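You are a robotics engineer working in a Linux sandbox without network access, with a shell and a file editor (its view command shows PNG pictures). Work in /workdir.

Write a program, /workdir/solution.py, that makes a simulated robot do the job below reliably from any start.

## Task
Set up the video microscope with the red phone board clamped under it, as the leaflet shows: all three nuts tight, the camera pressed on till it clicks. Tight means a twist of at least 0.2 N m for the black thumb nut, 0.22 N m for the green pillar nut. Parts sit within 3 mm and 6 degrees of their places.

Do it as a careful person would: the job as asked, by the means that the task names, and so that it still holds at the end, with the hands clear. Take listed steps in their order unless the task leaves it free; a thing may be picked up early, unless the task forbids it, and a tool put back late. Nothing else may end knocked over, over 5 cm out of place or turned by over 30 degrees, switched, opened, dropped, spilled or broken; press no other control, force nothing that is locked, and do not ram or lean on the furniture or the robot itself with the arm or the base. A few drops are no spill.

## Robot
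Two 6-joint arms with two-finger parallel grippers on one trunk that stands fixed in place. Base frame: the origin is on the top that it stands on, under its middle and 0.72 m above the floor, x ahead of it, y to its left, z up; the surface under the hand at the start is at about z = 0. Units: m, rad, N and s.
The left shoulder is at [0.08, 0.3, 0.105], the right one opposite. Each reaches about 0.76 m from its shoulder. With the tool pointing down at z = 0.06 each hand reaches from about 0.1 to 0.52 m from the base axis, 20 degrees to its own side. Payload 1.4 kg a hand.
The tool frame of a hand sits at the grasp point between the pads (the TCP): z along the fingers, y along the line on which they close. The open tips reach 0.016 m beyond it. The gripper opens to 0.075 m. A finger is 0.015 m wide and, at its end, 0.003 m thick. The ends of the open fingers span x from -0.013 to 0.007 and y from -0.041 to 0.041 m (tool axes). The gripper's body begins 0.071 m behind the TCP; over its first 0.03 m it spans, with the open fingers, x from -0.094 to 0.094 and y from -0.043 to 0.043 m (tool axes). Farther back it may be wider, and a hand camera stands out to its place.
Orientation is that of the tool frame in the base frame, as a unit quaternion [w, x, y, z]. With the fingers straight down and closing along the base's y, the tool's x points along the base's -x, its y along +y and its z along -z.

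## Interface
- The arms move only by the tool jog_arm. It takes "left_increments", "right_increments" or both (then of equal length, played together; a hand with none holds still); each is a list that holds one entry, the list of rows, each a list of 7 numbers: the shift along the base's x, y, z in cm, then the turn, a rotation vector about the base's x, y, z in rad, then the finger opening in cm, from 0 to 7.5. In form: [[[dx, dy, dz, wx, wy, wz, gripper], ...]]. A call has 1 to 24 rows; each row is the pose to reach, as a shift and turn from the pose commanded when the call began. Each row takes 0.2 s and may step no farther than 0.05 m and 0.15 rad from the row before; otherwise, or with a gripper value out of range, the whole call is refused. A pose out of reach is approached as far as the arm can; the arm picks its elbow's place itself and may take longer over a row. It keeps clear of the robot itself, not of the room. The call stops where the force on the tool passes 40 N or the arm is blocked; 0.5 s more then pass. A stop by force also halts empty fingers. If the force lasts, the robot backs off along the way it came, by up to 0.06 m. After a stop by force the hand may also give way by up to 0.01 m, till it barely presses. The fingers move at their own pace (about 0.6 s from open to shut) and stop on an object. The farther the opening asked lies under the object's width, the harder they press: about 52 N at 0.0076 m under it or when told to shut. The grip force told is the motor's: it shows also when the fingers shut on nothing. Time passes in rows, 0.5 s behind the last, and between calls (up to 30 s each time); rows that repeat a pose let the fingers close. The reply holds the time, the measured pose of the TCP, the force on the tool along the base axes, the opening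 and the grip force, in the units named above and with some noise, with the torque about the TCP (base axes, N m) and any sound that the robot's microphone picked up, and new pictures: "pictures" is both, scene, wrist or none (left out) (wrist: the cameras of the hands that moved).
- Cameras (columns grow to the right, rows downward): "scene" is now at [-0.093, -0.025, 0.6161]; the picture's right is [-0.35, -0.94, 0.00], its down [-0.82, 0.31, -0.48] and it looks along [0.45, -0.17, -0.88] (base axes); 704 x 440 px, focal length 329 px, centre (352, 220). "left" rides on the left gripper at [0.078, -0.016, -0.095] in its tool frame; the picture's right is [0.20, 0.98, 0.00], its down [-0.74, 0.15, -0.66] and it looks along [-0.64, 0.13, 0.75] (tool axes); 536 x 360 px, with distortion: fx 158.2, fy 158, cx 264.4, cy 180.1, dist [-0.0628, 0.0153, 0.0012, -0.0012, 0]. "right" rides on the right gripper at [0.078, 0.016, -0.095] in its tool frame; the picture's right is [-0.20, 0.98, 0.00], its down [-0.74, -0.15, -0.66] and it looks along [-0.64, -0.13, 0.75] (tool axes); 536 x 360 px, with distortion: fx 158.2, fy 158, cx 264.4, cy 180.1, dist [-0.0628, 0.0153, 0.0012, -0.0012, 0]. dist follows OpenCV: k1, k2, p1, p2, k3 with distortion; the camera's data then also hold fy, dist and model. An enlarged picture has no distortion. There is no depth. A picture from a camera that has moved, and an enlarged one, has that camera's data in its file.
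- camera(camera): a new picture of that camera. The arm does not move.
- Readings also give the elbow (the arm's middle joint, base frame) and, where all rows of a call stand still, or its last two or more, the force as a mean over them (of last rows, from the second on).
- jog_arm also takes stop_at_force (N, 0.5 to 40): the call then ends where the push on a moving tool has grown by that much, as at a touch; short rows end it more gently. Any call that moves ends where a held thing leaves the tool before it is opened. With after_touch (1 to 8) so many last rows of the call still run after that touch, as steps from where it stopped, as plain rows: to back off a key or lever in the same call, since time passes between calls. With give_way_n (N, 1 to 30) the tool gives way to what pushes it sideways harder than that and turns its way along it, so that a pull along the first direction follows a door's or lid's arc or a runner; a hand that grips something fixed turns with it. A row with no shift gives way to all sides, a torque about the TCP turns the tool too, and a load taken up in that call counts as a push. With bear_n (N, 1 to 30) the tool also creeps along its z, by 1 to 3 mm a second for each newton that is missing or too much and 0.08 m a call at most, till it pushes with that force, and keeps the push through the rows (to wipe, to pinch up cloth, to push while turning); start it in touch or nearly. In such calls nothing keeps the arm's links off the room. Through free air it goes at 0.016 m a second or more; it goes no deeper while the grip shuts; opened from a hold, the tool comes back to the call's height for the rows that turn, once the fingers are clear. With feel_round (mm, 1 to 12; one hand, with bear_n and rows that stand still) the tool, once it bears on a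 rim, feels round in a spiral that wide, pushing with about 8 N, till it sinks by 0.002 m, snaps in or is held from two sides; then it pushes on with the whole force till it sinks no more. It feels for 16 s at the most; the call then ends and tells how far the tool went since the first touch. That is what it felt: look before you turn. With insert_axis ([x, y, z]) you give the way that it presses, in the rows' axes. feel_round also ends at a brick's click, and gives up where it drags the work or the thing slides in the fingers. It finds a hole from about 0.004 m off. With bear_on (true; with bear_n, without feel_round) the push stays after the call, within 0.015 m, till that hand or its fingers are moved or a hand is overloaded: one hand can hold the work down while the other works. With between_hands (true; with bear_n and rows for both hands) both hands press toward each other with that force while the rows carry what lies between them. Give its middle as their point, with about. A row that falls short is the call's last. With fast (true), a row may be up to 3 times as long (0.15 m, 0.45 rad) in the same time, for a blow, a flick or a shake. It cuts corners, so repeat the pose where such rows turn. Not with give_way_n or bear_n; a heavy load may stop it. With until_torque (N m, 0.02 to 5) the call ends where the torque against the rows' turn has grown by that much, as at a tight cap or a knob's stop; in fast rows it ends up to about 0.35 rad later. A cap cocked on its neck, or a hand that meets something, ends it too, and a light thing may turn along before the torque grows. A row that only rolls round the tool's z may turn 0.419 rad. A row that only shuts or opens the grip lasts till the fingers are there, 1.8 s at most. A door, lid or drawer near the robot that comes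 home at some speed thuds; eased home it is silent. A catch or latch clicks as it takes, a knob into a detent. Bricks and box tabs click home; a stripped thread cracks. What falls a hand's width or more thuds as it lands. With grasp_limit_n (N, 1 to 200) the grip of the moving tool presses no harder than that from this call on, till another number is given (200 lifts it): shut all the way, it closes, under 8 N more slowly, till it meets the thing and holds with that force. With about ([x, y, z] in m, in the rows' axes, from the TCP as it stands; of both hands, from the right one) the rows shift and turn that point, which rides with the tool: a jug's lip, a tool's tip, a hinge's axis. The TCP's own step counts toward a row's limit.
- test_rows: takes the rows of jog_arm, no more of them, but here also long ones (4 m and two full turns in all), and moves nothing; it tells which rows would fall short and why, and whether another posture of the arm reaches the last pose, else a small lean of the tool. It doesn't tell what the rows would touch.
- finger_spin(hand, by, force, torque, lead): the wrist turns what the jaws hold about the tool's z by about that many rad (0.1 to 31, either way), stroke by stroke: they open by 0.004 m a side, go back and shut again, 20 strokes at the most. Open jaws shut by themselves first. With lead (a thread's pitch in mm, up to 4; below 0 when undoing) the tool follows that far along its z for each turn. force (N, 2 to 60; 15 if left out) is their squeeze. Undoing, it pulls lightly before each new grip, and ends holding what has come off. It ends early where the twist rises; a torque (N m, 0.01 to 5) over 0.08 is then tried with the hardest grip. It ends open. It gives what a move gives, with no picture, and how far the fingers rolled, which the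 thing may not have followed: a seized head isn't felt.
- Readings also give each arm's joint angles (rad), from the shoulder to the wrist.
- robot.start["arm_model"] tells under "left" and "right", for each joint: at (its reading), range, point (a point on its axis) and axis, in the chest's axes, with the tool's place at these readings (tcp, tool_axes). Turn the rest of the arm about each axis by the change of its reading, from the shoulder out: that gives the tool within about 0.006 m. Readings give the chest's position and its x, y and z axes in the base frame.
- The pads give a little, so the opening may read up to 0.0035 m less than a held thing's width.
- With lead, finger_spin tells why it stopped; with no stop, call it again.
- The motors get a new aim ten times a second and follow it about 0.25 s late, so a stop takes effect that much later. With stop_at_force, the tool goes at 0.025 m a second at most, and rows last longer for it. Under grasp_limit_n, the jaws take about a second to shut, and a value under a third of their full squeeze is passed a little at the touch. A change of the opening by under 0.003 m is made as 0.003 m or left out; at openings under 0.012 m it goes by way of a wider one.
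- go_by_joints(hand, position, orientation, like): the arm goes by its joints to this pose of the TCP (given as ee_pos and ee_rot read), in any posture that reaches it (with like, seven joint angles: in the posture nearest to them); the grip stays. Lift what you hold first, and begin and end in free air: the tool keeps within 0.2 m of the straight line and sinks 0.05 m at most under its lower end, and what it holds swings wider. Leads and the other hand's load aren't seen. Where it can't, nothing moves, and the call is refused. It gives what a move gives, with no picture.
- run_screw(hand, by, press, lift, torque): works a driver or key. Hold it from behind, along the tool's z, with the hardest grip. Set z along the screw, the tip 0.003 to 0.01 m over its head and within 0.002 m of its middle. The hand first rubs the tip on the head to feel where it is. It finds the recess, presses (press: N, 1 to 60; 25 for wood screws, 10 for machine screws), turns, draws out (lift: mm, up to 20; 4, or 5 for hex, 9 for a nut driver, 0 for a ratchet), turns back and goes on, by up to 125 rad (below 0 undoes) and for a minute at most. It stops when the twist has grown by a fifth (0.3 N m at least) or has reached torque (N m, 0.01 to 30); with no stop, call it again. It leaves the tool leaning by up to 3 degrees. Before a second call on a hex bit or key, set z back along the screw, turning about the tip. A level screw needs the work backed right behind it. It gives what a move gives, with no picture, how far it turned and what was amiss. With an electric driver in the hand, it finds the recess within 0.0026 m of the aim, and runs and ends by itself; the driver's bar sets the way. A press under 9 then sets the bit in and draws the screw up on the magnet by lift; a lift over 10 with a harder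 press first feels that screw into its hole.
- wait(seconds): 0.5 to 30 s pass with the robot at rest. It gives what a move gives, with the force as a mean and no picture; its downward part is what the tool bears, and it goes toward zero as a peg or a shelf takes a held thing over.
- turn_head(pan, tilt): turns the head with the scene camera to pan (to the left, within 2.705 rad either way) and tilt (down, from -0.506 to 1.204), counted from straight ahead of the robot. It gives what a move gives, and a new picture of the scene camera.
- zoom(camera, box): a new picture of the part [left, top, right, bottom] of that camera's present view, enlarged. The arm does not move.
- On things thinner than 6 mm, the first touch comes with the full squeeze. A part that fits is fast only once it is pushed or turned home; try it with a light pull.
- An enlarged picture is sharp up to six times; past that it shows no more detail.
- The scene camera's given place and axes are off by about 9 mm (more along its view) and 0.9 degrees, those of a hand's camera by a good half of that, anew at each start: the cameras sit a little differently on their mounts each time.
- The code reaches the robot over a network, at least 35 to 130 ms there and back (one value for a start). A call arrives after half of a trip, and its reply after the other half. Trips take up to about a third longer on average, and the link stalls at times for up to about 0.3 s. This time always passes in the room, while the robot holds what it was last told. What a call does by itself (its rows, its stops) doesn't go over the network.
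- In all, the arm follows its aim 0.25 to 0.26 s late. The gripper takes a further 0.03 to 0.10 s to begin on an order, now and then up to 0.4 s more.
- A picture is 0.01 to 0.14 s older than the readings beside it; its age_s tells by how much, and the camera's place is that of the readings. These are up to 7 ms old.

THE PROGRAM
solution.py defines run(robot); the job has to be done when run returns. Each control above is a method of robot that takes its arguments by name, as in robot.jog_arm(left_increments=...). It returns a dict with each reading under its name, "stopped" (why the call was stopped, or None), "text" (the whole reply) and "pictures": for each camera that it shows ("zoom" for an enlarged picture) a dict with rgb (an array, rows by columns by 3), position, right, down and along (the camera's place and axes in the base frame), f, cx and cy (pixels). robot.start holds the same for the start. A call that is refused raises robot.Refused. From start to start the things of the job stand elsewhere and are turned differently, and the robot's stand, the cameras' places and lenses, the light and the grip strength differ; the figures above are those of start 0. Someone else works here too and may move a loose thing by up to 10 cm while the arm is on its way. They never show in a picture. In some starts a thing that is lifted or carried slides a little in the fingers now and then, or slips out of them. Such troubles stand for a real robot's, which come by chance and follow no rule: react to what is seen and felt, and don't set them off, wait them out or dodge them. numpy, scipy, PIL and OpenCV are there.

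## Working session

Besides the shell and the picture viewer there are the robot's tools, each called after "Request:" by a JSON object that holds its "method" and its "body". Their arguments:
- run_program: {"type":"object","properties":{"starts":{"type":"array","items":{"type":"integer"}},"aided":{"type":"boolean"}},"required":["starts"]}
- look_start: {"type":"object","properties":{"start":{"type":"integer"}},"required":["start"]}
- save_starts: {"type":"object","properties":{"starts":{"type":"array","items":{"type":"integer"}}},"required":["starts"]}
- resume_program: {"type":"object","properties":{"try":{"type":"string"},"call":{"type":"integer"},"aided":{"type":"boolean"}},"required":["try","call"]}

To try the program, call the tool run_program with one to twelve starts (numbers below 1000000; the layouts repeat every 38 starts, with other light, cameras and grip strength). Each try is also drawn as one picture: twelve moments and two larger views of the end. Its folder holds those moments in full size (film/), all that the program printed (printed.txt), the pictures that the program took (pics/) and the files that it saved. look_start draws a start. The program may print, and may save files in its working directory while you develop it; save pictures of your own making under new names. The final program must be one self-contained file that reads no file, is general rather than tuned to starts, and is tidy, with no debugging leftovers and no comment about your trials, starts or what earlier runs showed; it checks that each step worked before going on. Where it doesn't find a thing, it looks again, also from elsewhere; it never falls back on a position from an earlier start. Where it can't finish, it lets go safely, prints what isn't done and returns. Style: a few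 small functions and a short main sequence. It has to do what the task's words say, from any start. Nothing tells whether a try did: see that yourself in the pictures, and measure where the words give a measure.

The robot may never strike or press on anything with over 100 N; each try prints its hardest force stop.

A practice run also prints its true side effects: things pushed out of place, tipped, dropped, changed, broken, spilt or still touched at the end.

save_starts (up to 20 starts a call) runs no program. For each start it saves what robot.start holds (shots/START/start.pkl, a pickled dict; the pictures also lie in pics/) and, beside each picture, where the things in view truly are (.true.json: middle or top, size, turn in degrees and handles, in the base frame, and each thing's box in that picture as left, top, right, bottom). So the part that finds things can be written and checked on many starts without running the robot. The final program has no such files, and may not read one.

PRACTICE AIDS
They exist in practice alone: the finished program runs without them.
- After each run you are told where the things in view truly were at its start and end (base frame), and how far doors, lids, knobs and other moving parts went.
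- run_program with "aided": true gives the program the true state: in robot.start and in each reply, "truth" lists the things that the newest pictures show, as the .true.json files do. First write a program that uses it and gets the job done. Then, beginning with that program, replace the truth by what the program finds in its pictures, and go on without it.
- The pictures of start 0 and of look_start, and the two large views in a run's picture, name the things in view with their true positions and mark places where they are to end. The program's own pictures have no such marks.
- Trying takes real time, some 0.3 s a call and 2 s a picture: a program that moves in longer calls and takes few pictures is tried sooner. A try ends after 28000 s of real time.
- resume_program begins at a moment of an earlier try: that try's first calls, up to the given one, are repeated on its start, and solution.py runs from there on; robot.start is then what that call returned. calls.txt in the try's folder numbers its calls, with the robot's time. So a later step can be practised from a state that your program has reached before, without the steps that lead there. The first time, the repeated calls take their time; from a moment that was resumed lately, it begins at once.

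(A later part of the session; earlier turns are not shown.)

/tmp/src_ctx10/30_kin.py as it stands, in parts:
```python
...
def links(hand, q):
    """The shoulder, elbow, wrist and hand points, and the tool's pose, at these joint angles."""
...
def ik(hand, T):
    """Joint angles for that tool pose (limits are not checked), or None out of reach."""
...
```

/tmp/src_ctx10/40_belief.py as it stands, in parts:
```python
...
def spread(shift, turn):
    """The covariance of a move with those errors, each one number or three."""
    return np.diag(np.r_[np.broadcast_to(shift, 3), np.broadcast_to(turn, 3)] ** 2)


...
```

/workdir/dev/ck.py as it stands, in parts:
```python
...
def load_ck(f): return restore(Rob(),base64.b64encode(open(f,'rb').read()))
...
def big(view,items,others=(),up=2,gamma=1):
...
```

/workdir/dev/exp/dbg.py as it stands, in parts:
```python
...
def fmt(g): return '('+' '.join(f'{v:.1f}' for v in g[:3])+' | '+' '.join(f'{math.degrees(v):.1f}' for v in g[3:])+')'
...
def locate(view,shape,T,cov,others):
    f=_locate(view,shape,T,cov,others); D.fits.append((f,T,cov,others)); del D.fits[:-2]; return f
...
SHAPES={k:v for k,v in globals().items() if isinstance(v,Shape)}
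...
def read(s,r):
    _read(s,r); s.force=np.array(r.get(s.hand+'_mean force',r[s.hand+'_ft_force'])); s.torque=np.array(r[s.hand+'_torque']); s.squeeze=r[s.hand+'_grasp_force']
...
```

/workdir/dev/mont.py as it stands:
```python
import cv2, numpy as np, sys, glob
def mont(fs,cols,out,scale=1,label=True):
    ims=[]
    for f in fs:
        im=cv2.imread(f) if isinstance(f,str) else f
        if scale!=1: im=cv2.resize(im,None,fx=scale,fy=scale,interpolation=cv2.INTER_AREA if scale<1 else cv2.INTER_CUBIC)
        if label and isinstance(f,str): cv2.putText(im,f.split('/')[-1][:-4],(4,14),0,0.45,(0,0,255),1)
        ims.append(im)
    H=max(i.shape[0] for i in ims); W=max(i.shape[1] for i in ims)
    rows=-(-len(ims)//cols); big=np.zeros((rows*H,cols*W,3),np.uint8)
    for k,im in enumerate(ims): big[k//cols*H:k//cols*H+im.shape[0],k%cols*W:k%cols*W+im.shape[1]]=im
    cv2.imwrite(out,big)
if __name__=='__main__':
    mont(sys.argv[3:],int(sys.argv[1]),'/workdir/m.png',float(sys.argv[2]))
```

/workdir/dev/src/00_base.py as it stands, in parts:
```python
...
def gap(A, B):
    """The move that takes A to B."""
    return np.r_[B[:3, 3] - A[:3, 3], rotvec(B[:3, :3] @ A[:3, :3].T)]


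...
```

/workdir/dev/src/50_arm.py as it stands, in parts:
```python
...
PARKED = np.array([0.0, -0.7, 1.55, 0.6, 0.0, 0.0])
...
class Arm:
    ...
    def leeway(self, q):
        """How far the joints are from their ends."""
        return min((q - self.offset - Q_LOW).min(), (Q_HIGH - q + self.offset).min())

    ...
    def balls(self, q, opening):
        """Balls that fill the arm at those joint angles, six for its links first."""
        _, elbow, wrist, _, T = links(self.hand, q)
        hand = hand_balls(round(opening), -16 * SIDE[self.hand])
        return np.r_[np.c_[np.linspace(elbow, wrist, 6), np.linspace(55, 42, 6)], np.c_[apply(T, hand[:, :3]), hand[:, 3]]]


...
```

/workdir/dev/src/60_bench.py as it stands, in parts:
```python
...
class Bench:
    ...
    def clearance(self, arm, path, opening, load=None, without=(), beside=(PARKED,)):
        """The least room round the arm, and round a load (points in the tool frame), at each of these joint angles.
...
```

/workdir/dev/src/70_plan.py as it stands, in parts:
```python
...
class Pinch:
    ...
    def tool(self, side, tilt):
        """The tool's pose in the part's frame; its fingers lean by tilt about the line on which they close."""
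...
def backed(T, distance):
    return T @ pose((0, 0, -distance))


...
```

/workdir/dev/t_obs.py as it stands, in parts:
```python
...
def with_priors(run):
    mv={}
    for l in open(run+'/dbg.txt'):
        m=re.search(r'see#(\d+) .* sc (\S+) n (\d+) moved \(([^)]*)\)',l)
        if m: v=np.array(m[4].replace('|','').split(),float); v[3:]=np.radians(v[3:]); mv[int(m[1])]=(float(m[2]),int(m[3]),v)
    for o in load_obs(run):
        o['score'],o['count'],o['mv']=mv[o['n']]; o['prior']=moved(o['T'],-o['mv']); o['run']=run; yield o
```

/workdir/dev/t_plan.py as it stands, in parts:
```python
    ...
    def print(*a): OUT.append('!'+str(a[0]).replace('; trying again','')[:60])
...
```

View /workdir/m.png

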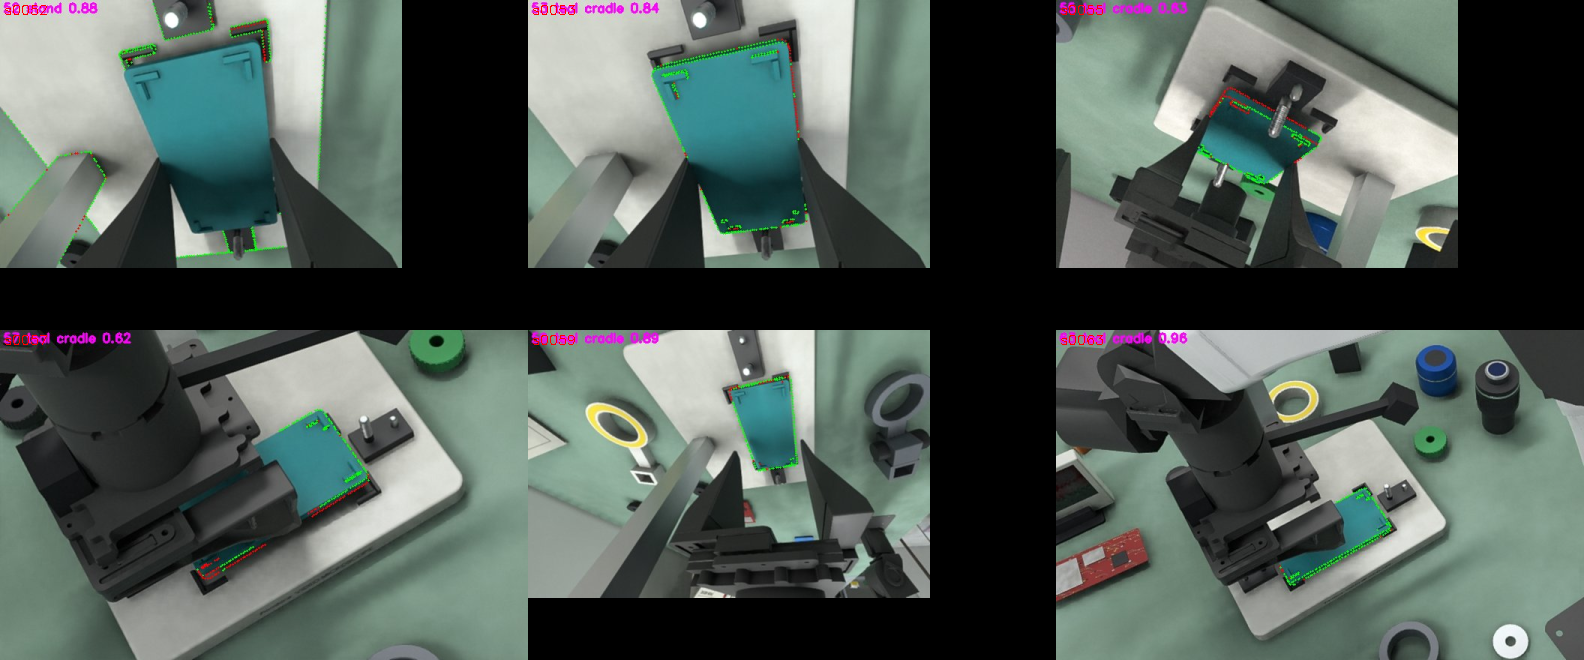

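```bash
cd /workdir; awk -F'[][ ]' '$2>=247 && $2<=306' runs/042_start14/dbg.txt | grep -vE "see#" | cut -c1-190; grep TEXT runs/042_start5/dbg.txt | cut -c1-400; cat dev/src/10_solid.py | sed -n 60,128p
```

```text
[247 419s] attend 443 mm 24 deg
[254 423s]   settle r 1 calls, miss (-0.7 0.5 -0.6 | -0.2 0.2 0.1) F [ 0.4 -0.3 -0.8] sag 
[263 432s]   settle r 3 calls, miss (0.2 1.0 0.7 | 0.1 -0.1 0.3) F [-0.9 -0.3  0.1] sag [-1.  1. -2.  3.  1. -0.]
[272 441s]   settle r 3 calls, miss (0.7 0.3 -0.3 | 0.2 0.0 -0.0) F [-1.3 -0.5 -0.6] sag [-1. -0. -1.  2. -0.  1.]
[281 450s]   settle r 3 calls, miss (-0.2 0.6 -0.5 | 0.0 0.0 0.2) F [ 0.7  0.  -0.4] sag [-1. -0. -0.  1. -2.  0.]
[290 459s]   settle r 3 calls, miss (1.3 -0.5 0.6 | 0.1 -0.1 0.0) F [-0.1 -0.1  0.3] sag [ 0. -0. -1.  0. -2.  0.]
[299 468s]   settle r 3 calls, miss (-0.2 0.0 0.8 | 0.0 -0.0 -0.0) F [0.5 0.4 0.3] sag [-1. -2. -2.  1.  1. -0.]
[305 468s] LAID 45 (-2.1 1.0 6.5 | -0.9 0.5 -0.1)
[306 472s] FORCED [-0.01  1.31 -1.21]
[215 357s] TEXT jog_arm ['left hand out of reach, approached as far as the arm can: row 3 (row 3: the arm would meet the other arm; short by 0.006 m and 0.017 rad)']
[224 365s] TEXT jog_arm ['left hand out of reach, approached as far as the arm can: row 2 (row 2: the arm would meet the other arm; short by 0.006 m and 0.0 rad)']
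[233 374s] TEXT jog_arm ['left hand out of reach, approached as far as the arm can: row 2 (row 2: the arm would meet the other arm; short by 0.009 m and 0.0 rad)']

        near, far, normal, _ = span(self.planes)
        inner = np.zeros(len(rays), bool)
        for hole in self.holes:
            enter, leave, _, wall = span(hole)
            inside = (enter <= near) & (near < leave)
            near, normal, inner = np.where(inside, leave, near), np.where(inside[:, None], -wall, normal), inner | inside
        return np.where((near < far) & (near > 0), near, np.inf), normal, inner


class Shape:
    """A thing made of solids, with points spread along all their edges."""

    def __init__(self, solids, spacing=1.2):
        self.solids = solids
        self.corners = np.concatenate([s.corners for s in solids])
        self.lo, self.hi = self.corners.min(0), self.corners.max(0)
        self.middle, self.radius = (self.lo + self.hi) / 2, norm(self.hi - self.lo) / 2
        self.centres, self.radii = np.array([s.middle for s in solids]), np.array([s.radius for s in solids])
        self.normals, self.offsets = (np.concatenate(column) for column in zip(*[s.planes for s in solids]))
        self.starts = np.cumsum([0] + [len(s.planes[1]) for s in solids[:-1]])
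        rims = [(*rim, *(np.array([trait] * len(rim[0])) for trait in (s.fillet, s.metal, s.decal))) for s in solids for rim in s.rims]
        if rims:
            a, b, n1, n2, fillet, metal, decal = (np.concatenate(column) for column in zip(*rims))
            length = np.linalg.norm(b - a, axis=1)
            count = np.clip(length / spacing + 0.637, 1, 80).astype(int)
            edge = np.repeat(np.arange(len(a)), count)
            share = (np.arange(len(edge)) - np.repeat(np.cumsum(count) - count, count) + 0.5) / count[edge]
            self.points = a[edge] + (b - a)[edge] * share[:, None]
            self.along, self.n1, self.n2 = unit(b - a)[edge], n1[edge], n2[edge]
            self.fillet, self.metal, self.decal, self.length = fillet[edge], metal[edge], decal[edge], (length / count)[edge]
            self.sketch = self.points[::len(self.points) // 70 + 1]

    def distance(self, points):
        """How far the points are from it at least; its holes count as filled."""
        return np.maximum.reduceat(points @ self.normals.T - self.offsets, self.starts, axis=1).min(1)


class Zone:
    """All within a radius of the stretch from a to b, which lies along an axis."""

    def __init__(self, a, b, radius):
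        self.ends, self.radius, self.lo, self.hi = (a, b), radius, np.subtract(a, radius), np.add(b, radius)

    def distance(self, points):
        return np.linalg.norm(points - np.clip(points, *self.ends), axis=1) - self.radius


TABLE_COLOUR = np.array([134.0, 158.0, 149.0])


def cast(scene, origin, rays):
    """Depth, rough colour and index in the scene (a list of (shape, pose); -1 is the table) that the rays meet."""
    depth, colour = np.full(len(rays), np.inf), np.tile(TABLE_COLOUR, (len(rays), 1))
    owner = np.full(len(rays), -1)
    for index, (shape, T) in enumerate(scene):
        o, d = (origin - T[:3, 3]) @ T[:3, :3], rays @ T[:3, :3]
        toward = shape.centres - o
        near = (d @ toward.T) ** 2 > dots(toward, toward) - shape.radii ** 2
        for k in np.flatnonzero(near.any(0)):
            rows = np.flatnonzero(near[:, k])
            t, normal, inner = shape.solids[k].hit(o, d[rows])
            first = t < depth[rows]
            shade = (0.58 + 0.42 * (normal[first] @ T[2, :3])) * np.where(inner[first], 0.6, 1)
            rows = rows[first]
            depth[rows], colour[rows], owner[rows] = t[first], shape.solids[k].colour * shade[:, None], index
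    return depth, colour, owner
```

```bash
cd /workdir; cat dev/src/30_kin.py | sed -n 1,49p; cat dev/ck.py | head -30; cat dev/plans.sh; ls runs/042_start5/*.z
```

```text
# ---------------------------------------------------------------- kinematics

SIDE = {'left': 1, 'right': -1}
UPPER_ARM, FOREARM, FOREARM_BEND, WRIST, HAND = 264.0, 252.2, 0.2405, 74.0, np.array([44.0, 0.0, 166.3])
Q_LOW = np.array([-2.58, -1.535, 0.035, -1.535, -1.535, -2.059])
Q_HIGH = np.array([2.58, 2.059, 3.054, 1.535, 1.535, 2.059])


def links(hand, q):
    """The shoulder, elbow, wrist and hand points, and the tool's pose, at these joint angles."""
    R = rz(q[0])
    shoulder = np.array([60, 300 * SIDE[hand], 105]) + 20 * R[:, 0]
    elbow = shoulder + UPPER_ARM * (R @ ry(q[1])[:, 2])
    wrist = elbow + FOREARM * (R @ ry(q[1] + q[2] - FOREARM_BEND)[:, 2])
    R = R @ ry(q[1] + q[2] + q[3])
    root = wrist + WRIST * R[:, 2]
    R = R @ rx(q[4]) @ rz(q[5])
    return shoulder, elbow, wrist, root, pose(root + R @ HAND, R)


def fk(hand, q):
    return links(hand, q)[4]


def ik(hand, T):
    """Joint angles for that tool pose (limits are not checked), or None out of reach."""
    w = T[:3, 3] - T[:3, :3] @ HAND - (60, 300 * SIDE[hand], 105)
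    turn = math.atan2(w[1], w[0])
    M = rz(-turn) @ T[:3, :3]
    pitch = math.atan2(M[0, 2], M[2, 2]) % (2 * PI)
    out, up = math.hypot(w[0], w[1]) - 20 - WRIST * math.sin(pitch), w[2] - WRIST * math.cos(pitch)
    c = (out * out + up * up - UPPER_ARM ** 2 - FOREARM ** 2) / (2 * UPPER_ARM * FOREARM)
    if abs(c) > 1:
        return None
    bend = math.acos(c)
    lean = math.atan2(out, up) - math.atan2(FOREARM * math.sin(bend), UPPER_ARM + FOREARM * c)
    bend += FOREARM_BEND
    return np.array([turn, lean, bend, pitch - lean - bend, -math.asin(np.clip(M[1, 2], -1, 1)), math.atan2(M[1, 0], M[1, 1])])


def jacobian(hand, q):
    """The tool's move (shift, turn) for each joint's turn."""
    shoulder, elbow, wrist, root, T = links(hand, q)
    R = rz(q[0])
    axes = np.array([UP, R[:, 1], R[:, 1], R[:, 1], R @ ry(q[1] + q[2] + q[3])[:, 0], T[:3, 2]])
    points = np.array([shoulder - 20 * R[:, 0], shoulder, elbow, wrist, root, root])
    return np.c_[np.cross(axes, T[:3, 3] - points), axes].T


exec(open('/workdir/dev/lib.py').read())
os.chdir('/tmp'); exec(open('/workdir/dev/exp/dbg.py').read()); os.chdir('/workdir')
class Rob: pass
def load_ck(f): return restore(Rob(),base64.b64encode(open(f,'rb').read()))
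def load_obs(run):
    out=[]
    with open(run+'/obs.pkl','rb') as f:
        while True:
            try: o=pickle.load(f)
            except EOFError: break
            C=o['C']; o['view']=View(dict(rgb=cv2.imdecode(o['jpg'],1),f=o['f'],cx=o['centre'][0]+.5,cy=o['centre'][1]+.5,position=C[:3,3]/1000,right=C[:3,0],down=C[:3,1],along=C[:3,2]))
            o['others']=[(SHAPES[n] if isinstance(n,str) else fingers(round(n[1]),n[2]),U) for n,U in o['others'] if isinstance(n,str) or 0<=n[1]<80]; out.append(o)
    return out
def big(view,items,others=(),up=2,gamma=1):
    im=cv2.resize(np.clip(255*(np.clip(view.rgb,0,255)/255)**gamma,0,255).astype('u1')[:,:,::-1],None,fx=up,fy=up,interpolation=cv2.INTER_CUBIC)
    for shape,T in items:
        e=Edges(view,shape,T,others)
        if not len(e.local): continue
        px,off,w=e.peaks(T,5); good=(w*np.exp(-0.5*(off/1.3)**2)).max(1)>0.3
        for u,g in zip((px+.5)*up-.5,good): cv2.circle(im,(int(round(u[0])),int(round(u[1]))),1,(0,255,0) if g else (0,0,255),-1)
    return im
#!/bin/bash
# plans.sh N... : dry runs, two at a time
cd /workdir; export OMP_NUM_THREADS=1
printf '%s\n' "$@" | xargs -P2 -I{} sh -c 'python3 dev/t_plan.py {} 2>&1 | tail -4 > /tmp/plan_{}.txt'
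for n in "$@"; do cat /tmp/plan_$n.txt; done
runs/042_start5/ck_0_55.z
runs/042_start5/ck_1_123.z
runs/042_start5/ck_end_237.z
```

```bash
cd /workdir; cat > /tmp/a.py <<'E'
exec(open('/workdir/dev/ck.py').read())
bench,stand,parts=load_ck('runs/042_start5/ck_end_237.z')
b=parts[1]; arm=bench.arms[0]
sh,el,wr,root,T=links('right',PARKED); print(sh,el,wr,root,T[:3,3])
for side in (1,-1):
  for back in (14,21,32):
    q=ik('left',backed(b.seat.T@b.pinches[0].tool(side,math.radians(20)),back))
    if q is None or arm.leeway(q)<0: continue
    s,e,w,r,U=links('left',q)
    sp=np.linspace(r,U[:3,3],30); ax=np.linspace(U[:3,3]-166*U[:3,2],U[:3,3],30)
    segs=dict(col=np.linspace((60,-300,0),sh,30),up=np.linspace(sh,el,30),fore=np.linspace(el,wr,30),hand=np.linspace(root,T[:3,3],30))
    print(side,back,q.round(2),U[:3,3].round(),r.round(),{k:(round(cdist(sp,v).min()),round(cdist(ax,v).min())) for k,v in segs.items()},bench.clearance(arm,[q],53,without=[b,parts[0]]))
    B=arm.balls(q,53); print('   ',{k:round((cdist(B[:,:3],v).min(1)-B[:,3]).min()) for k,v in segs.items()})
E
OMP_NUM_THREADS=1 python3 /tmp/a.py; cat dev/t_plan.py
```

```text
[  80. -300.  105.] [ -90.07 -300.    306.92] [  54.3  -300.    513.71] [ 127.76 -300.    522.62] [ 298.15 -300.    498.98]
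-1 14 [-1.31  0.72  1.14  0.95  0.08  0.23] [ 180. -169.   51.] [ 179. -154.  222.] {'col': (168, 170), 'up': (168, 173), 'fore': (306, 335), 'hand': (325, 358)} [7.01]
    {'col': 88, 'up': 88, 'fore': 239, 'hand': 237}
-1 21 [-1.31  0.7   1.14  0.96  0.08  0.23] [ 180. -167.   57.] [ 179. -152.  229.] {'col': (169, 171), 'up': (169, 173), 'fore': (304, 333), 'hand': (320, 354)} [7.07]
    {'col': 92, 'up': 92, 'fore': 237, 'hand': 234}
-1 32 [-1.31  0.69  1.13  0.99  0.08  0.23] [ 180. -163.   68.] [ 179. -148.  239.] {'col': (172, 173), 'up': (172, 174), 'fore': (301, 330), 'hand': (313, 347)} [5.7]
    {'col': 99, 'up': 99, 'fore': 235, 'hand': 228}
# offline kinematic dry run: t_plan.py N...  (views from runs/035_startN or the newest run of that start; cached in dev/cache)
import sys; ARGS=sys.argv[1:]; __name__='x'
exec(open('/workdir/dev/t_find.py').read())
def state(n):
    f=f'/workdir/dev/cache/{n}.z'
    if not os.path.exists(f):
        b,parts,truth=offline(os.path.dirname(sorted(glob.glob(f'runs/*_start{n}/views.pkl'))[-1])); survey_table(b); del b.head.mosaic
        for p in parts:
            c=[T for k,T in truth if k==key_of(p)]
            if p.found and c:
                T=min(c,key=lambda T:norm(T[:3,3]-p.T[:3,3])); b.belief.observe(p.slope()[:2],np.eye(2)/2,(T[:2,3]-p.T[:2,3])/2)
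        shift=np.zeros(3)
        import json
        for fn in glob.glob(f'/workdir/shots/{n}/pics/*.true.json'): truth+=[truth_pose(t) for t in json.load(open(fn))['things'] if t['name'] in TRUTH]
        for p in parts:
            c=[T for k,T in truth if k==key_of(p) and not any(q.found and key_of(q)==k and norm(q.T[:3,3]-T[:3,3])<35 for q in parts)]
            if not p.found and c: p.put(None,pose(shift)@c[0],spread(1,0.01)); p.found=p.mapped=True; mark(p,b.surveys)
        b.clutter=Clutter(b.surveys); b.robot=None
        for x in (*b.arms,b.head,*[a.camera for a in b.arms]): x.robot=None
        os.chdir('/tmp'); save('c',(b,b.stand,parts)); os.chdir('/workdir'); os.system(f'mv /tmp/ck_c_0.z {f}')
    r=Rob(); r.start=pickle.load(open('/workdir/shots/0/start.pkl','rb')); init=Clutter.__init__
    b,_,parts=restore(r,base64.b64encode(open(f,'rb').read())); Clutter.__init__=init
    for a in b.arms: a.reading=a.aim=PARKED.copy(); a.errors[:]=0
    return b,parts
def dry():
    global screw_down,print,choose,check,tamp,wiggle
    def send(s,path,**k):
        for a,c in zip([s.target]+list(path),path):
            g=gap(fk(s.hand,a),fk(s.hand,c))
            if norm(g[:3])>50 or norm(g[3:])>0.15: OUT.append(f'!ROW({norm(g[:3]):.0f},{norm(g[3:]):.2f})')
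        if len(path): s.reading=s.aim=path[-1]-s.offset
        D.rows+=len(path)+3; s.width=s.opening or s.width; s.clicked=True
    def grip(s,o,*a): s.opening=o; s.width=o or D.plan.pinch.width-1.5
    Arm.send,Arm.grip,Arm.settle=send,grip,_settle; Bench.look=lambda s,c,things,*a:things
    def screw_down(plan): plan.part.loose=False
    def print(*a): OUT.append('!'+str(a[0]).replace('; trying again','')[:60])
    _c=choose; _a=attend
    def att(b,pl):
        t=time.time(); _a(b,pl); o=pl.arm.other; w=o.camera.T[:3,3]-pl.part.seat.T[:3,3]-UP*pl.part.seat.entry
        if os.environ.get('ATT'): OUT.append('!parked' if np.abs(o.q-PARKED).max()<.1 else f'+{key_of(pl.part)[:3]} {norm(w):.0f}/{math.degrees(math.asin(unit(w)[2])):.0f} {time.time()-t:.0f}s')
    globals()['attend']=att
    def choose(b,p):
        t=time.time(); D.plan=pl=_c(b,p); t=time.time()-t; q=pl.part
        OUT.append(('' if q is p else '+')+f"{key_of(q)[:4]} {pl.arm.hand[0]}{q.pinches.index(pl.pinch)}t{math.degrees(math.asin(-pl.grasp[2,0])):.0f}"+(f'k{math.degrees(pl.skew):.0f}' if pl.skew else '')+(f'd{pl.drop:.0f}' if pl.drop else '')+(f's{math.degrees(pl.sweep):.0f}' if 0<pl.sweep<1.2 else '')+(f' c{pl.cost:.1f}' if pl.cost>2.2 else '')+(' VIA' if pl.stopover is not None else '')+(f' [{t:.0f}s]' if t>25 else '')); return pl
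    def check(b,pl): p=pl.part; p.put(p.seat.host,p.seat.T,spread(.3,.003)); p.seated=p.found=True
if ARGS:
    S=[(n,state(n)) for n in ARGS]; dry(); import builtins
    for n,(b,parts) in S:
        OUT=[]; t0=time.time(); D.rows=0
        for p in parts:
            try:
                if not p.found: OUT.append(key_of(p)+' unknown'); raise Trouble('')
                install(b,p)
            except (Trouble,Hopeless) as t: OUT.append('!!'+str(t)); p.put(p.seat.host,p.seat.T,spread(.3,.003)); p.seated=p.found=True; [setattr(a,'held',None) for a in b.arms]
        out=[o for k,o in enumerate(OUT) if o not in OUT[max(k-2,0):k]]
        builtins.print(n,b.stand.T[:2,3].round(),f'{math.degrees(yaw_of(b.stand.T)):.0f}deg {time.time()-t0:.0f}s rows {D.rows}:',', '.join(o for o in out if os.environ.get('ALL') or re.search(r'[!+[]|VIA| c|k-?\d|t-[3-9]|t70',o)),flush=True)
```

```bash
cd /workdir; awk -F'[][ ]' '$2>=254 && $2<=306' runs/042_start14/dbg.txt | cut -c1-150 | awk 'NR<=22 || NR>=42'
```

```text
[254 423s]   settle r 1 calls, miss (-0.7 0.5 -0.6 | -0.2 0.2 0.1) F [ 0.4 -0.3 -0.8] sag 
[255 423s] see#176 l stand: ok sc 0.91 n 300 moved (0.5 0.1 0.2 | -0.0 -0.0 -0.0) sd (0.2 0.5 0.3 | 0.2 0.2 0.2) px/mm 1.3
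[256 423s] see#177 s stand: ok sc 0.95 n 385 moved (-0.0 0.2 -0.1 | 0.0 -0.1 0.1) sd (0.2 0.2 0.2 | 0.2 0.2 0.2) px/mm 1.5
[257 423s] see#178 r red phone board: ok sc 0.88 n 475 moved (-0.1 -0.3 0.4 | -0.3 -0.1 -0.1) sd (0.2 0.4 0.6 | 0.8 0.4 0.3) px/mm 2.9
[258 423s] see#179 r stand: ok sc 0.87 n 364 moved (0.4 1.2 -1.3 | 0.5 -0.4 -0.4) sd (0.8 0.9 0.6 | 0.3 0.4 0.3) px/mm 4.7
[258 423s] see#180 r teal cradle: ok sc 0.93 n 180 moved (-0.3 -0.2 -0.1 | 0.4 -0.0 0.1) sd (0.2 0.2 0.3 | 0.2 0.2 0.2) px/mm 2.8
[258 423s] see#181 r red phone board: ok sc 0.88 n 480 moved (-0.1 -0.2 0.3 | 0.0 -0.1 -0.0) sd (0.2 0.2 0.4 | 0.3 0.3 0.2) px/mm 2.9
[259 423s] see#182 l stand: ok sc 0.85 n 417 moved (0.2 0.1 0.1 | -0.0 0.0 -0.0) sd (0.2 0.4 0.2 | 0.2 0.2 0.2) px/mm 2.3
[259 423s] see#183 l teal cradle: ok sc 0.92 n 182 moved (-0.2 0.2 0.2 | -0.0 0.0 0.1) sd (0.2 0.4 0.2 | 0.2 0.2 0.2) px/mm 2.1
[259 423s] see#184 l red phone board: ok sc 0.76 n 283 moved (0.5 0.5 -1.2 | 0.9 -0.3 -0.1) sd (0.2 0.4 0.4 | 0.3 0.3 0.2) px/mm 2.1
[260 423s] see#185 s stand: ok sc 0.91 n 437 moved (0.0 0.0 0.1 | 0.1 -0.2 0.1) sd (0.2 0.2 0.2 | 0.2 0.2 0.2) px/mm 2.6
[260 423s] see#186 s teal cradle: ok sc 0.95 n 272 moved (-0.2 -0.3 -0.1 | -0.0 -0.1 0.1) sd (0.2 0.1 0.2 | 0.2 0.2 0.2) px/mm 2.4
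[260 423s] see#187 s red phone board: ok sc 0.82 n 236 moved (-0.5 -0.5 -0.5 | -0.4 -0.1 0.3) sd (0.3 2.0 0.9 | 0.3 0.4 0.3) px/mm 2.4
[263 432s]   settle r 3 calls, miss (0.2 1.0 0.7 | 0.1 -0.1 0.3) F [-0.9 -0.3  0.1] sag [-1.  1. -2.  3.  1. -0.]
[264 432s] see#188 l stand: ok sc 0.89 n 299 moved (0.6 -0.1 0.3 | -0.1 -0.1 -0.0) sd (0.2 0.4 0.2 | 0.2 0.2 0.2) px/mm 1.3
[265 432s] see#189 s stand: ok sc 0.95 n 380 moved (0.3 -0.6 -0.1 | 0.1 -0.1 -0.1) sd (4.8 2.9 0.3 | 0.2 0.2 0.9) px/mm 1.5
[266 432s] see#190 r red phone board: ok sc 0.89 n 476 moved (-0.1 -0.2 0.4 | 0.0 0.0 0.0) sd (0.2 0.3 0.6 | 0.8 0.4 0.3) px/mm 2.9
[267 432s] see#191 r stand: ok sc 0.87 n 384 moved (0.1 0.7 -1.8 | 0.5 -0.3 -0.4) sd (0.7 0.7 0.5 | 0.3 0.4 0.4) px/mm 4.8
[267 432s] see#192 r teal cradle: ok sc 0.91 n 207 moved (-0.2 -0.3 -0.2 | 0.3 -0.1 0.3) sd (0.2 0.2 0.3 | 0.3 0.3 0.3) px/mm 2.8
[267 432s] see#193 r red phone board: ok sc 0.89 n 475 moved (-0.1 -0.1 0.2 | 0.0 0.0 0.0) sd (0.2 0.2 0.4 | 0.3 0.3 0.2) px/mm 2.9
[268 432s] see#194 l stand: ok sc 0.83 n 417 moved (-0.2 0.0 -0.2 | 0.1 0.2 -0.1) sd (0.2 0.9 0.5 | 0.2 0.3 0.2) px/mm 2.3
[268 432s] see#195 l teal cradle: ok sc 0.86 n 180 moved (-0.5 0.4 0.2 | -0.1 0.1 0.0) sd (0.2 0.6 0.3 | 0.2 0.2 0.2) px/mm 2.1
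[283 450s] see#213 s stand: ok sc 0.95 n 377 moved (-0.0 0.2 -0.1 | 0.0 -0.1 0.0) sd (0.2 0.2 0.2 | 0.2 0.2 0.2) px/mm 1.5
[284 450s] see#214 r red phone board: ok sc 0.88 n 476 moved (-0.1 -0.2 0.3 | -0.0 0.0 -0.0) sd (0.2 0.3 0.6 | 0.8 0.4 0.3) px/mm 2.9
[285 450s] see#215 r stand: ok sc 0.89 n 359 moved (0.9 1.5 -2.2 | 0.4 -0.3 -0.5) sd (0.7 0.7 0.5 | 0.3 0.4 0.3) px/mm 4.9
[285 450s] see#216 r teal cradle: ok sc 0.94 n 232 moved (-0.2 -0.1 -0.2 | 0.3 0.0 0.2) sd (0.2 0.2 0.3 | 0.3 0.3 0.2) px/mm 2.8
[285 450s] see#217 r red phone board: ok sc 0.90 n 477 moved (-0.0 -0.1 0.2 | -0.0 0.0 -0.0) sd (0.2 0.2 0.4 | 0.3 0.3 0.2) px/mm 2.9
[286 450s] see#218 l stand: ok sc 0.87 n 418 moved (0.3 -0.1 0.1 | -0.0 0.0 0.0) sd (0.2 0.4 0.2 | 0.2 0.2 0.2) px/mm 2.3
[286 450s] see#219 l teal cradle: ok sc 0.89 n 184 moved (-0.1 0.2 0.2 | -0.0 -0.1 0.1) sd (0.2 0.3 0.2 | 0.2 0.2 0.2) px/mm 2.1
[286 450s] see#220 l red phone board: ok sc 0.83 n 286 moved (0.7 1.2 -2.4 | 0.5 -0.2 -0.1) sd (0.2 0.4 0.4 | 0.3 0.3 0.3) px/mm 2.1
[287 450s] see#221 s stand: ok sc 0.90 n 440 moved (-0.0 0.1 0.0 | 0.1 -0.2 0.0) sd (0.2 0.2 0.2 | 0.2 0.2 0.2) px/mm 2.6
[287 450s] see#222 s teal cradle: ok sc 0.92 n 284 moved (-0.3 -0.2 -0.0 | -0.1 -0.1 -0.0) sd (0.2 0.1 0.2 | 0.2 0.2 0.2) px/mm 2.4
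[287 450s] see#223 s red phone board: ok sc 0.88 n 219 moved (-0.6 0.4 0.0 | -0.0 -0.0 -0.3) sd (0.3 2.0 0.9 | 0.3 0.4 0.3) px/mm 2.4
[290 459s]   settle r 3 calls, miss (1.3 -0.5 0.6 | 0.1 -0.1 0.0) F [-0.1 -0.1  0.3] sag [ 0. -0. -1.  0. -2.  0.]
[291 459s] see#224 l stand: ok sc 0.90 n 295 moved (0.5 -0.2 0.2 | -0.0 0.0 0.0) sd (0.2 0.3 0.2 | 0.2 0.2 0.2) px/mm 1.3
[292 459s] see#225 s stand: ok sc 0.95 n 381 moved (-0.1 0.2 -0.1 | 0.0 -0.1 0.1) sd (0.2 0.2 0.2 | 0.2 0.2 0.2) px/mm 1.5
[293 459s] see#226 r red phone board: ok sc 0.88 n 476 moved (0.0 0.1 -0.1 | 0.3 -0.0 0.1) sd (0.2 0.3 0.6 | 0.8 0.4 0.3) px/mm 2.9
[294 459s] see#227 r stand: ok sc 0.90 n 385 moved (0.2 1.6 -2.1 | 0.3 -0.1 -0.2) sd (0.7 0.7 0.5 | 0.3 0.4 0.3) px/mm 4.8
[294 459s] see#228 r teal cradle: ok sc 0.95 n 221 moved (-0.1 -0.0 -0.3 | 0.3 -0.1 0.1) sd (0.2 0.2 0.3 | 0.3 0.3 0.2) px/mm 2.8
[294 459s] see#229 r red phone board: ok sc 0.88 n 477 moved (0.0 0.0 -0.1 | 0.0 -0.0 0.0) sd (0.2 0.2 0.4 | 0.3 0.3 0.2) px/mm 2.9
[295 459s] see#230 l stand: ok sc 0.86 n 414 moved (0.3 -0.1 0.2 | -0.0 0.0 0.0) sd (0.2 0.3 0.2 | 0.2 0.2 0.2) px/mm 2.3
[295 459s] see#231 l teal cradle: ok sc 0.91 n 182 moved (0.0 0.0 0.2 | -0.0 0.0 0.1) sd (0.1 0.3 0.2 | 0.2 0.2 0.2) px/mm 2.1
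[295 459s] see#232 l red phone board: ok sc 0.79 n 279 moved (0.7 1.0 -1.9 | 0.6 -0.8 -0.3) sd (0.2 0.4 0.4 | 0.3 0.3 0.3) px/mm 2.1
[296 459s] see#233 s stand: ok sc 0.91 n 441 moved (-0.1 0.1 -0.0 | 0.1 -0.2 0.1) sd (0.2 0.2 0.2 | 0.2 0.2 0.2) px/mm 2.6
[296 459s] see#234 s teal cradle: ok sc 0.96 n 267 moved (-0.2 -0.1 -0.1 | -0.0 -0.0 0.0) sd (0.2 0.1 0.2 | 0.2 0.2 0.2) px/mm 2.4
[296 459s] see#235 s red phone board: ok sc 0.84 n 227 moved (-0.5 -0.3 -0.5 | -0.1 0.1 0.0) sd (0.3 2.0 0.9 | 0.3 0.4 0.3) px/mm 2.4
[299 468s]   settle r 3 calls, miss (-0.2 0.0 0.8 | 0.0 -0.0 -0.0) F [0.5 0.4 0.3] sag [-1. -2. -2.  1.  1. -0.]
[300 468s] see#236 l stand: ok sc 0.88 n 296 moved (0.5 -0.2 0.3 | -0.0 0.0 0.0) sd (0.2 0.3 0.2 | 0.2 0.2 0.2) px/mm 1.3
[301 468s] see#237 s stand: ok sc 0.95 n 378 moved (-0.1 0.3 -0.1 | 0.0 -0.1 0.1) sd (0.2 0.2 0.2 | 0.2 0.2 0.2) px/mm 1.5
[302 468s] see#238 r red phone board: ok sc 0.88 n 478 moved (-0.0 -0.1 0.1 | -0.3 0.1 0.0) sd (0.2 0.3 0.6 | 0.8 0.4 0.3) px/mm 2.9
[303 468s] see#239 r stand: ok sc 0.88 n 387 moved (0.8 0.5 -2.2 | 0.1 -0.7 -0.4) sd (0.7 0.8 0.5 | 0.3 0.4 0.3) px/mm 4.8
[303 468s] see#240 r teal cradle: ok sc 0.94 n 228 moved (-0.2 -0.1 -0.1 | 0.3 -0.0 0.2) sd (0.2 0.2 0.3 | 0.3 0.3 0.2) px/mm 2.8
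[303 468s] see#241 r red phone board: ok sc 0.89 n 478 moved (-0.0 -0.0 0.1 | 0.0 0.1 0.0) sd (0.2 0.2 0.4 | 0.3 0.3 0.2) px/mm 2.9
[304 468s] see#242 l stand: ok sc 0.84 n 416 moved (0.3 -0.1 0.3 | -0.0 0.0 0.1) sd (0.2 0.3 0.2 | 0.2 0.2 0.2) px/mm 2.3
[304 468s] see#243 l teal cradle: ok sc 0.87 n 186 moved (0.1 0.1 0.3 | -0.0 -0.0 0.1) sd (0.1 0.3 0.2 | 0.2 0.2 0.2) px/mm 2.1
[304 468s] see#244 l red phone board: ok sc 0.78 n 283 moved (0.8 1.1 -2.1 | 0.3 -0.5 -0.3) sd (0.2 0.3 0.4 | 0.3 0.3 0.3) px/mm 2.1
[305 468s] see#245 s stand: ok sc 0.89 n 442 moved (-0.2 0.1 -0.0 | 0.1 -0.3 0.1) sd (0.2 0.1 0.2 | 0.2 0.2 0.2) px/mm 2.5
[305 468s] see#246 s teal cradle: ok sc 0.96 n 271 moved (-0.3 -0.1 -0.1 | -0.1 -0.1 0.1) sd (0.2 0.1 0.2 | 0.2 0.2 0.2) px/mm 2.3
[305 468s] see#247 s red phone board: ok sc 0.79 n 229 moved (-0.7 -0.4 -0.5 | -0.3 -0.0 -0.1) sd (0.3 2.0 0.9 | 0.3 0.4 0.3) px/mm 2.4
[305 468s] LAID 45 (-2.1 1.0 6.5 | -0.9 0.5 -0.1)
[306 472s] FORCED [-0.01  1.31 -1.21]
```

```bash
cd /workdir; python3 dev/mont.py 3 1 runs/042_start14/s02{39,40,41,42,44,47}.jpg; cat dev/src/20_vision.py | sed -n 40,172p
```

```text
        crop = cv2.GaussianBlur(self.rgb[lo[1]:hi[1], lo[0]:hi[0]].astype(np.float32), (0, 0), blur)
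        return cv2.remap(crop, (at - lo).astype(np.float32), None, cv2.INTER_LINEAR, borderMode=cv2.BORDER_REPLICATE)


class Edges:
    """Those edge points of a shape at pose T that the view should show, and the change of colour across each."""

    def __init__(self, view, shape, T, others=(), most=420):
        eye = apply(inv(T), view.T[:3, 3])
        sight = unit(shape.points - eye)
        front1, front2 = dots(sight, shape.n1) < 0, dots(sight, shape.n2) < 0
        outline = front1 != front2
        shadowed = (shape.points[:, 2] < 0.2) & (T[2, 3] < 9.5) & (T[2, 2] > 0.9) & ~shape.metal      # the foot of what rests
        mirroring = dots(sight + 0.35 * shape.decal, shape.decal) > 0                                 # a decal seen from far aside
        rows = np.flatnonzero(~shadowed & ~mirroring & (outline | (front1 & (dots(shape.n1, shape.n2) < 0.85))))
        rows = rows[view.inside(view.project(apply(T, shape.points[rows])), 4)]
        seen = view.f * np.linalg.norm(np.cross(shape.along[rows], sight[rows]), axis=1) / np.linalg.norm(shape.points[rows] - eye, axis=1)
        reach = np.cumsum(shape.length[rows] * seen)
        rows = rows[np.diff(reach // max(3.0, reach.max(initial=0) / (2 * most)), prepend=0) > 0]
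        both = shape.n1[rows] + shape.n2[rows]
        grazed = unit(np.cross(shape.along[rows], sight[rows]))
        grazed = np.where(outline[rows, None], grazed * np.sign(dots(grazed, both))[:, None], unit(both))
        rounding = shape.fillet[rows, None] * (grazed - both / (1 + dots(shape.n1[rows], shape.n2[rows]))[:, None])
        sharp = apply(T, shape.points[rows])
        pixels = view.project(sharp)
        tangent = unit(view.project(sharp + 0.1 * shape.along[rows] @ T[:3, :3].T) - pixels)
        normal = tangent[:, ::-1] * (1, -1)
        rays = view.rays(np.concatenate([pixels, pixels + 1.6 * normal, pixels - 1.6 * normal]))
        depth, colour, owner = (a.reshape(3, len(rows), *a.shape[1:]) for a in cast([(shape, T), *others], view.T[:3, 3], rays))
        distance = np.linalg.norm(sharp - view.T[:3, 3], axis=1)
        hidden = (depth[0] < distance - 0.6) | ((owner[1:] > 0) & (depth[1:] < distance - 3)).any(0)
        change = colour[1] - colour[2]
        metal = (shape.metal & outline)[rows]
        plain = metal | (np.linalg.norm(change, axis=1) > 0.16 * colour[1:].mean((0, 2)) + 8)
        keep = ~hidden & plain & (owner[1:] == 0).any(0)
        self.view, self.rows, self.normal, self.change = view, rows[keep], normal[keep], change[keep]
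        self.local, self.outward, self.metal = (shape.points[rows] + rounding)[keep], grazed[keep], metal[keep]

    def match(self, steps):
        """How far these steps of colour across the edges go the expected way; round what shines any way will do."""
        along = np.maximum(dots(steps, unit(self.change)[:, None]), 0)
        return np.where(self.metal[:, None], np.linalg.norm(steps, axis=2), along)

    def jacobian(self, T):
        """Pixels of the points, and how they shift across their edges as T is moved and as the shape swells."""
        view, points = self.view, apply(T, self.local)
        v = (points - view.T[:3, 3]) @ view.T[:3, :3]
        slope = np.c_[self.normal, -dots(self.normal, v[:, :2]) / v[:, 2]] * view.f / v[:, 2:] @ view.T[:3, :3].T
        return view.project(points), np.c_[slope, np.cross(points - T[:3, 3], slope), dots(slope @ T[:3, :3], self.outward)]

    def response(self, pixels, half, blur):
        """How much the picture looks like the expected edge at pixels (points x places x 2); may exceed 1."""
        across = half * self.normal[:, None]
        a, b = self.view.colours(pixels + across, blur), self.view.colours(pixels - across, blur)
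        return self.match(a - b) ** 2 / (np.linalg.norm(a - b, axis=2) + 1e-3) / (6 + 0.075 * (a + b).mean(2))

    def peaks(self, T, reach):
        """Offsets across each edge at which the picture has an edge like it, and their weights."""
        pixels, _ = self.jacobian(T)
        steps = np.arange(-reach, reach + 1.0)
        line = pixels[:, None] + steps[None, :, None] * self.normal[:, None]
        sideways = (self.normal[:, ::-1] * (1.5, -1.5))[:, None]
        profile = sum(np.split(self.view.colours(np.concatenate([line - sideways, line, line + sideways])), 3)) / 3
        slope = profile[:, 2:] - profile[:, :-2]
        along = self.match(slope)
        left, mid, right = along[:, :-2], along[:, 1:-1], along[:, 2:]
        strength = mid ** 2 / (np.linalg.norm(slope[:, 1:-1], axis=2) + 1e-3) / (5 + 0.1 * profile[:, 2:-2].mean(2))
        weight = np.where((mid >= left) & (mid > right), strength ** 2 / (1 + strength ** 2), 0)
        offset = steps[2:-2] + np.clip((right - left) / (2 * (2 * mid - left - right) + 1e-6), -0.5, 0.5)
        best = np.argsort(-weight, axis=1)[:, :5]
        return pixels, np.take_along_axis(offset, best, 1), np.take_along_axis(weight, best, 1)


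@dataclass
class Fit:
    T: np.ndarray
    score: float = 0.0                                      # share of the expected edges that were found
    count: int = 0                                          # edge points in sight
    middle: np.ndarray = None                               # where those lie
    info: np.ndarray = None                                 # inverse covariance from the picture
    pull: np.ndarray = None                                 # info times the move that the picture alone asks for


def search_near(view, shape, T, cov, others):
    """The best pose on a grid over what cov allows round T, and the grid's step in pixels."""
    edges = Edges(view, shape, T, others, most=45)
    if len(edges.local) < 6:
        return T, 0.0
    root = np.linalg.cholesky(cov)
    _, sizes, ways = np.linalg.svd(edges.jacobian(T)[1][:, :6] @ root / math.sqrt(len(edges.local)), full_matrices=False)
    step = 2.5
    while np.prod(2 * np.round(3.2 * sizes / step) + 1) > 4000:
        step *= 1.2
    grid = np.meshgrid(*[np.arange(-n, n + 1) * step / max(size, 1e-6) for size in sizes for n in [round(3.2 * size / step)]])
    grid = np.stack(grid, -1).reshape(-1, 6)
    moves, points = grid @ ways @ root.T, apply(T, edges.local)[:, None]
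    response = edges.response(view.project(points + moves[:, :3] + np.cross(moves[:, 3:], points - T[:3, 3])), 0.7 * step, round(step) / 2)
    best = np.argmax((response ** 2 / (1 + response ** 2)).mean(0) - 0.006 * dots(grid, grid))
    return moved(T, moves[best]), step


def refine(view, shape, T, prior, cov, others=(), reaches=(10, 5)):
    """Moves T till the shape's edges lie on those of the picture; prior and cov tell what was known before.

    The shape may swell or shrink a little, since blur and glare make things look larger or smaller.
    """
    stiffness, swell = np.pad(np.linalg.inv(cov), (0, 1)), 0.0
    for reach in reaches:
        edges = Edges(view, shape, T, others)
        if len(edges.local) < 6:
            return Fit(T)
        (_, offset, weight), J, move = edges.peaks(T, reach + 2), edges.jacobian(T)[1], np.r_[np.zeros(6), swell]
        scale = view.scale(apply(T, edges.local.mean(0)))
        noise = (0.3 ** 2 + (0.08 * scale) ** 2) * max(1, len(J) / 25)
        firmness = np.r_[np.zeros(6), 1 / (0.2 ** 2 + (0.3 / scale) ** 2)]
        for sigma in np.geomspace(max(reach / 2.5, 1.2), 0.9, 7):
            miss = offset - (J @ move)[:, None]
            like = weight * np.exp(-0.5 * (miss / sigma) ** 2)
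            share = like / (like.sum(1, keepdims=True) + 0.12) / (noise * sigma)
            info, pull = (J.T * share.sum(1)) @ J + np.diag(firmness), J.T @ (share * miss).sum(1) - firmness * move
            step = np.linalg.solve(info + stiffness, pull + stiffness @ (np.r_[gap(T, prior), 0] - move))
            move += step
        T, swell = moved(T, move[:6]), move[6]
    support = np.minimum((weight * np.exp(-0.5 * (miss / 1.3) ** 2)).max(1) / 0.6, 1)
    drop_swell = np.c_[np.eye(6), -info[:6, 6] / info[6, 6]]
    return Fit(T, float(support.mean()), len(support), apply(T, edges.local.mean(0)), drop_swell @ info[:, :6], drop_swell @ (pull - info @ step))

def locate(view, shape, T, cov, others):
    """Fits the shape to the picture, wherever cov allows it to be round T."""
    start, step = search_near(view, shape, T, cov, others)
    return refine(view, shape, start, T, cov, others, (round(2 * step) + 2, 5))
```

View /workdir/m.png

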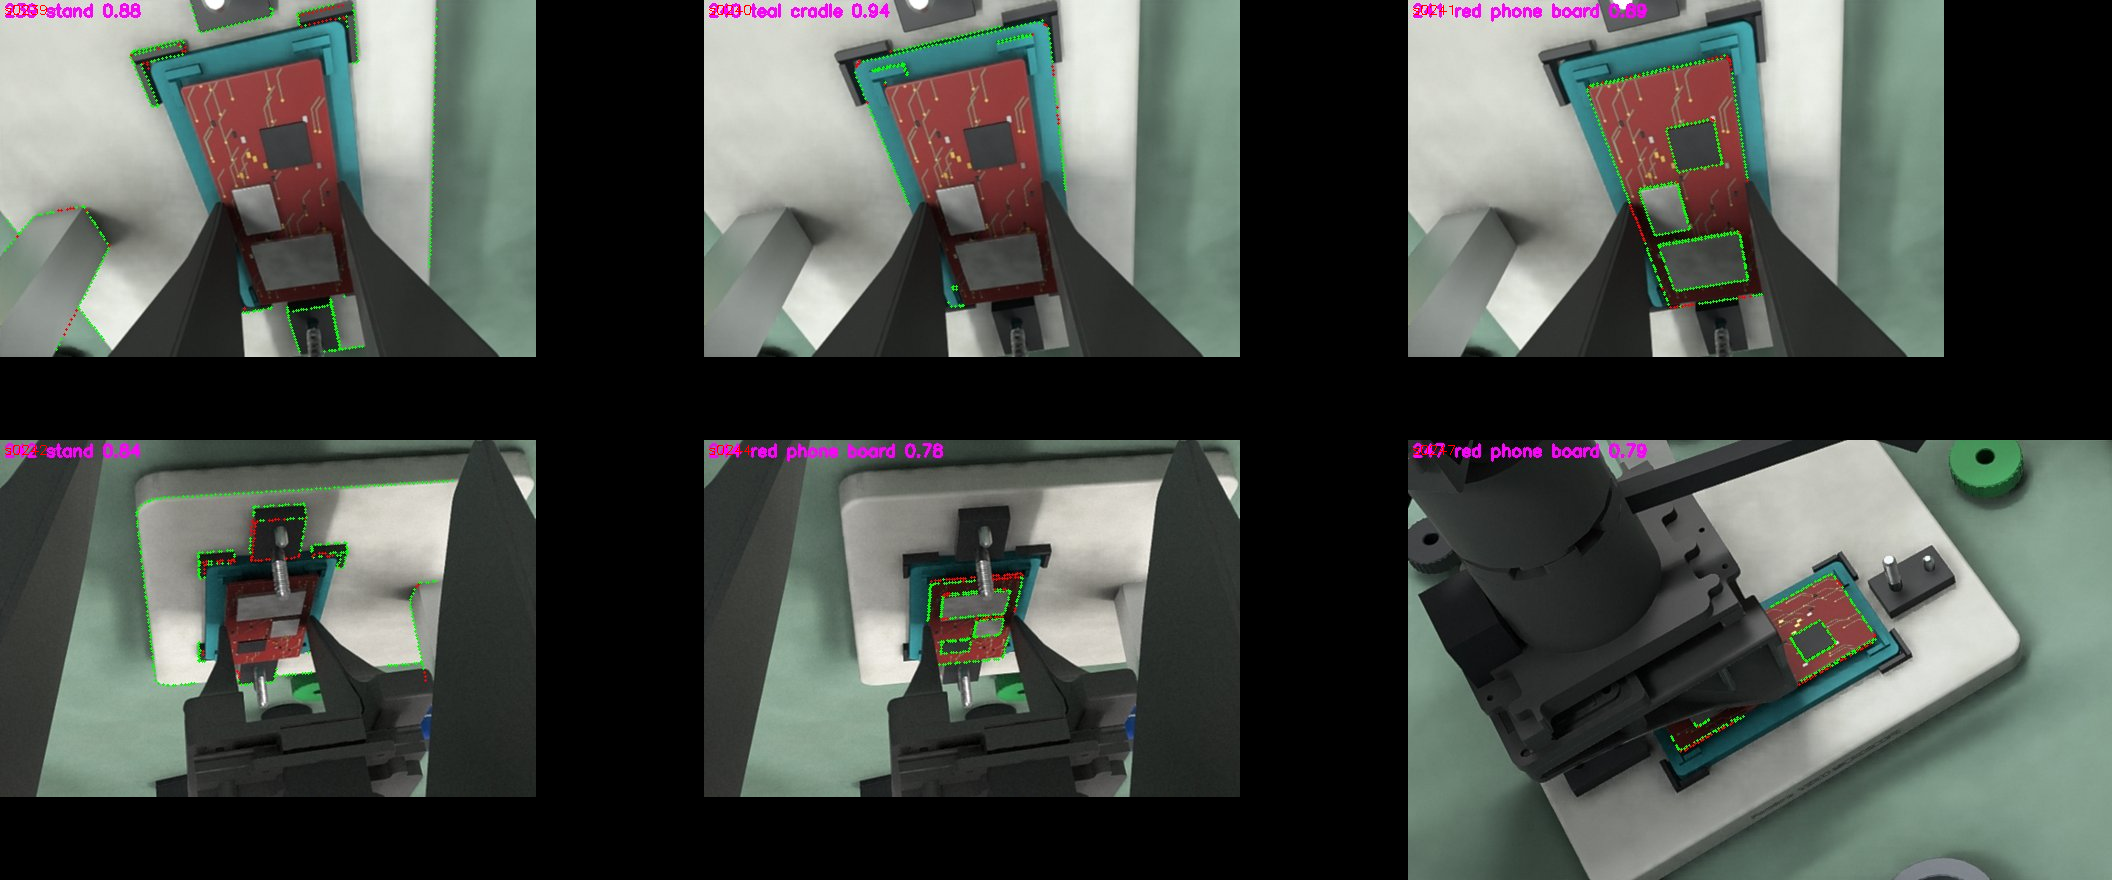

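```bash
cd /workdir; cat dev/t_obs.py; cat > /tmp/a.py <<'E'
exec(open('/workdir/dev/t_obs.py').read())
O={o['n']:o for o in with_priors('runs/042_start14')}
o=O[244]; print(o.keys())
v=o['view']; sh=SHAPES[o['shape']]
ims=[big(v,[],up=4),big(v,[(sh,o['prior'])],o['others'],up=4),big(v,[(sh,o['T'])],o['others'],up=4)]
cv2.imwrite('m.png',np.concatenate([im[380:1000,800:1400] for im in ims],1))
f=locate(v,sh,o['prior'],spread(2,0.03),o['others']); print(fmt(gap(o['prior'],f.T)),f.score)
print(v.T[:3,3]-o['T'][:3,3])
E
OMP_NUM_THREADS=1 python3 /tmp/a.py
```

```text
"""t_obs.py : loads stored fits with their priors"""
exec(open('/workdir/dev/ck.py').read())
import glob,re
def with_priors(run):
    mv={}
    for l in open(run+'/dbg.txt'):
        m=re.search(r'see#(\d+) .* sc (\S+) n (\d+) moved \(([^)]*)\)',l)
        if m: v=np.array(m[4].replace('|','').split(),float); v[3:]=np.radians(v[3:]); mv[int(m[1])]=(float(m[2]),int(m[3]),v)
    for o in load_obs(run):
        o['score'],o['count'],o['mv']=mv[o['n']]; o['prior']=moved(o['T'],-o['mv']); o['run']=run; yield o
dict_keys(['n', 'name', 'shape', 'cam', 'jpg', 'f', 'centre', 'C', 'T', 'cov', 'others', 'view', 'score', 'count', 'mv', 'prior', 'run'])
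(0.9 1.3 -2.3 | 0.1 0.2 -0.4) 0.7914301972190927
[-49.25 399.52 177.02]
```

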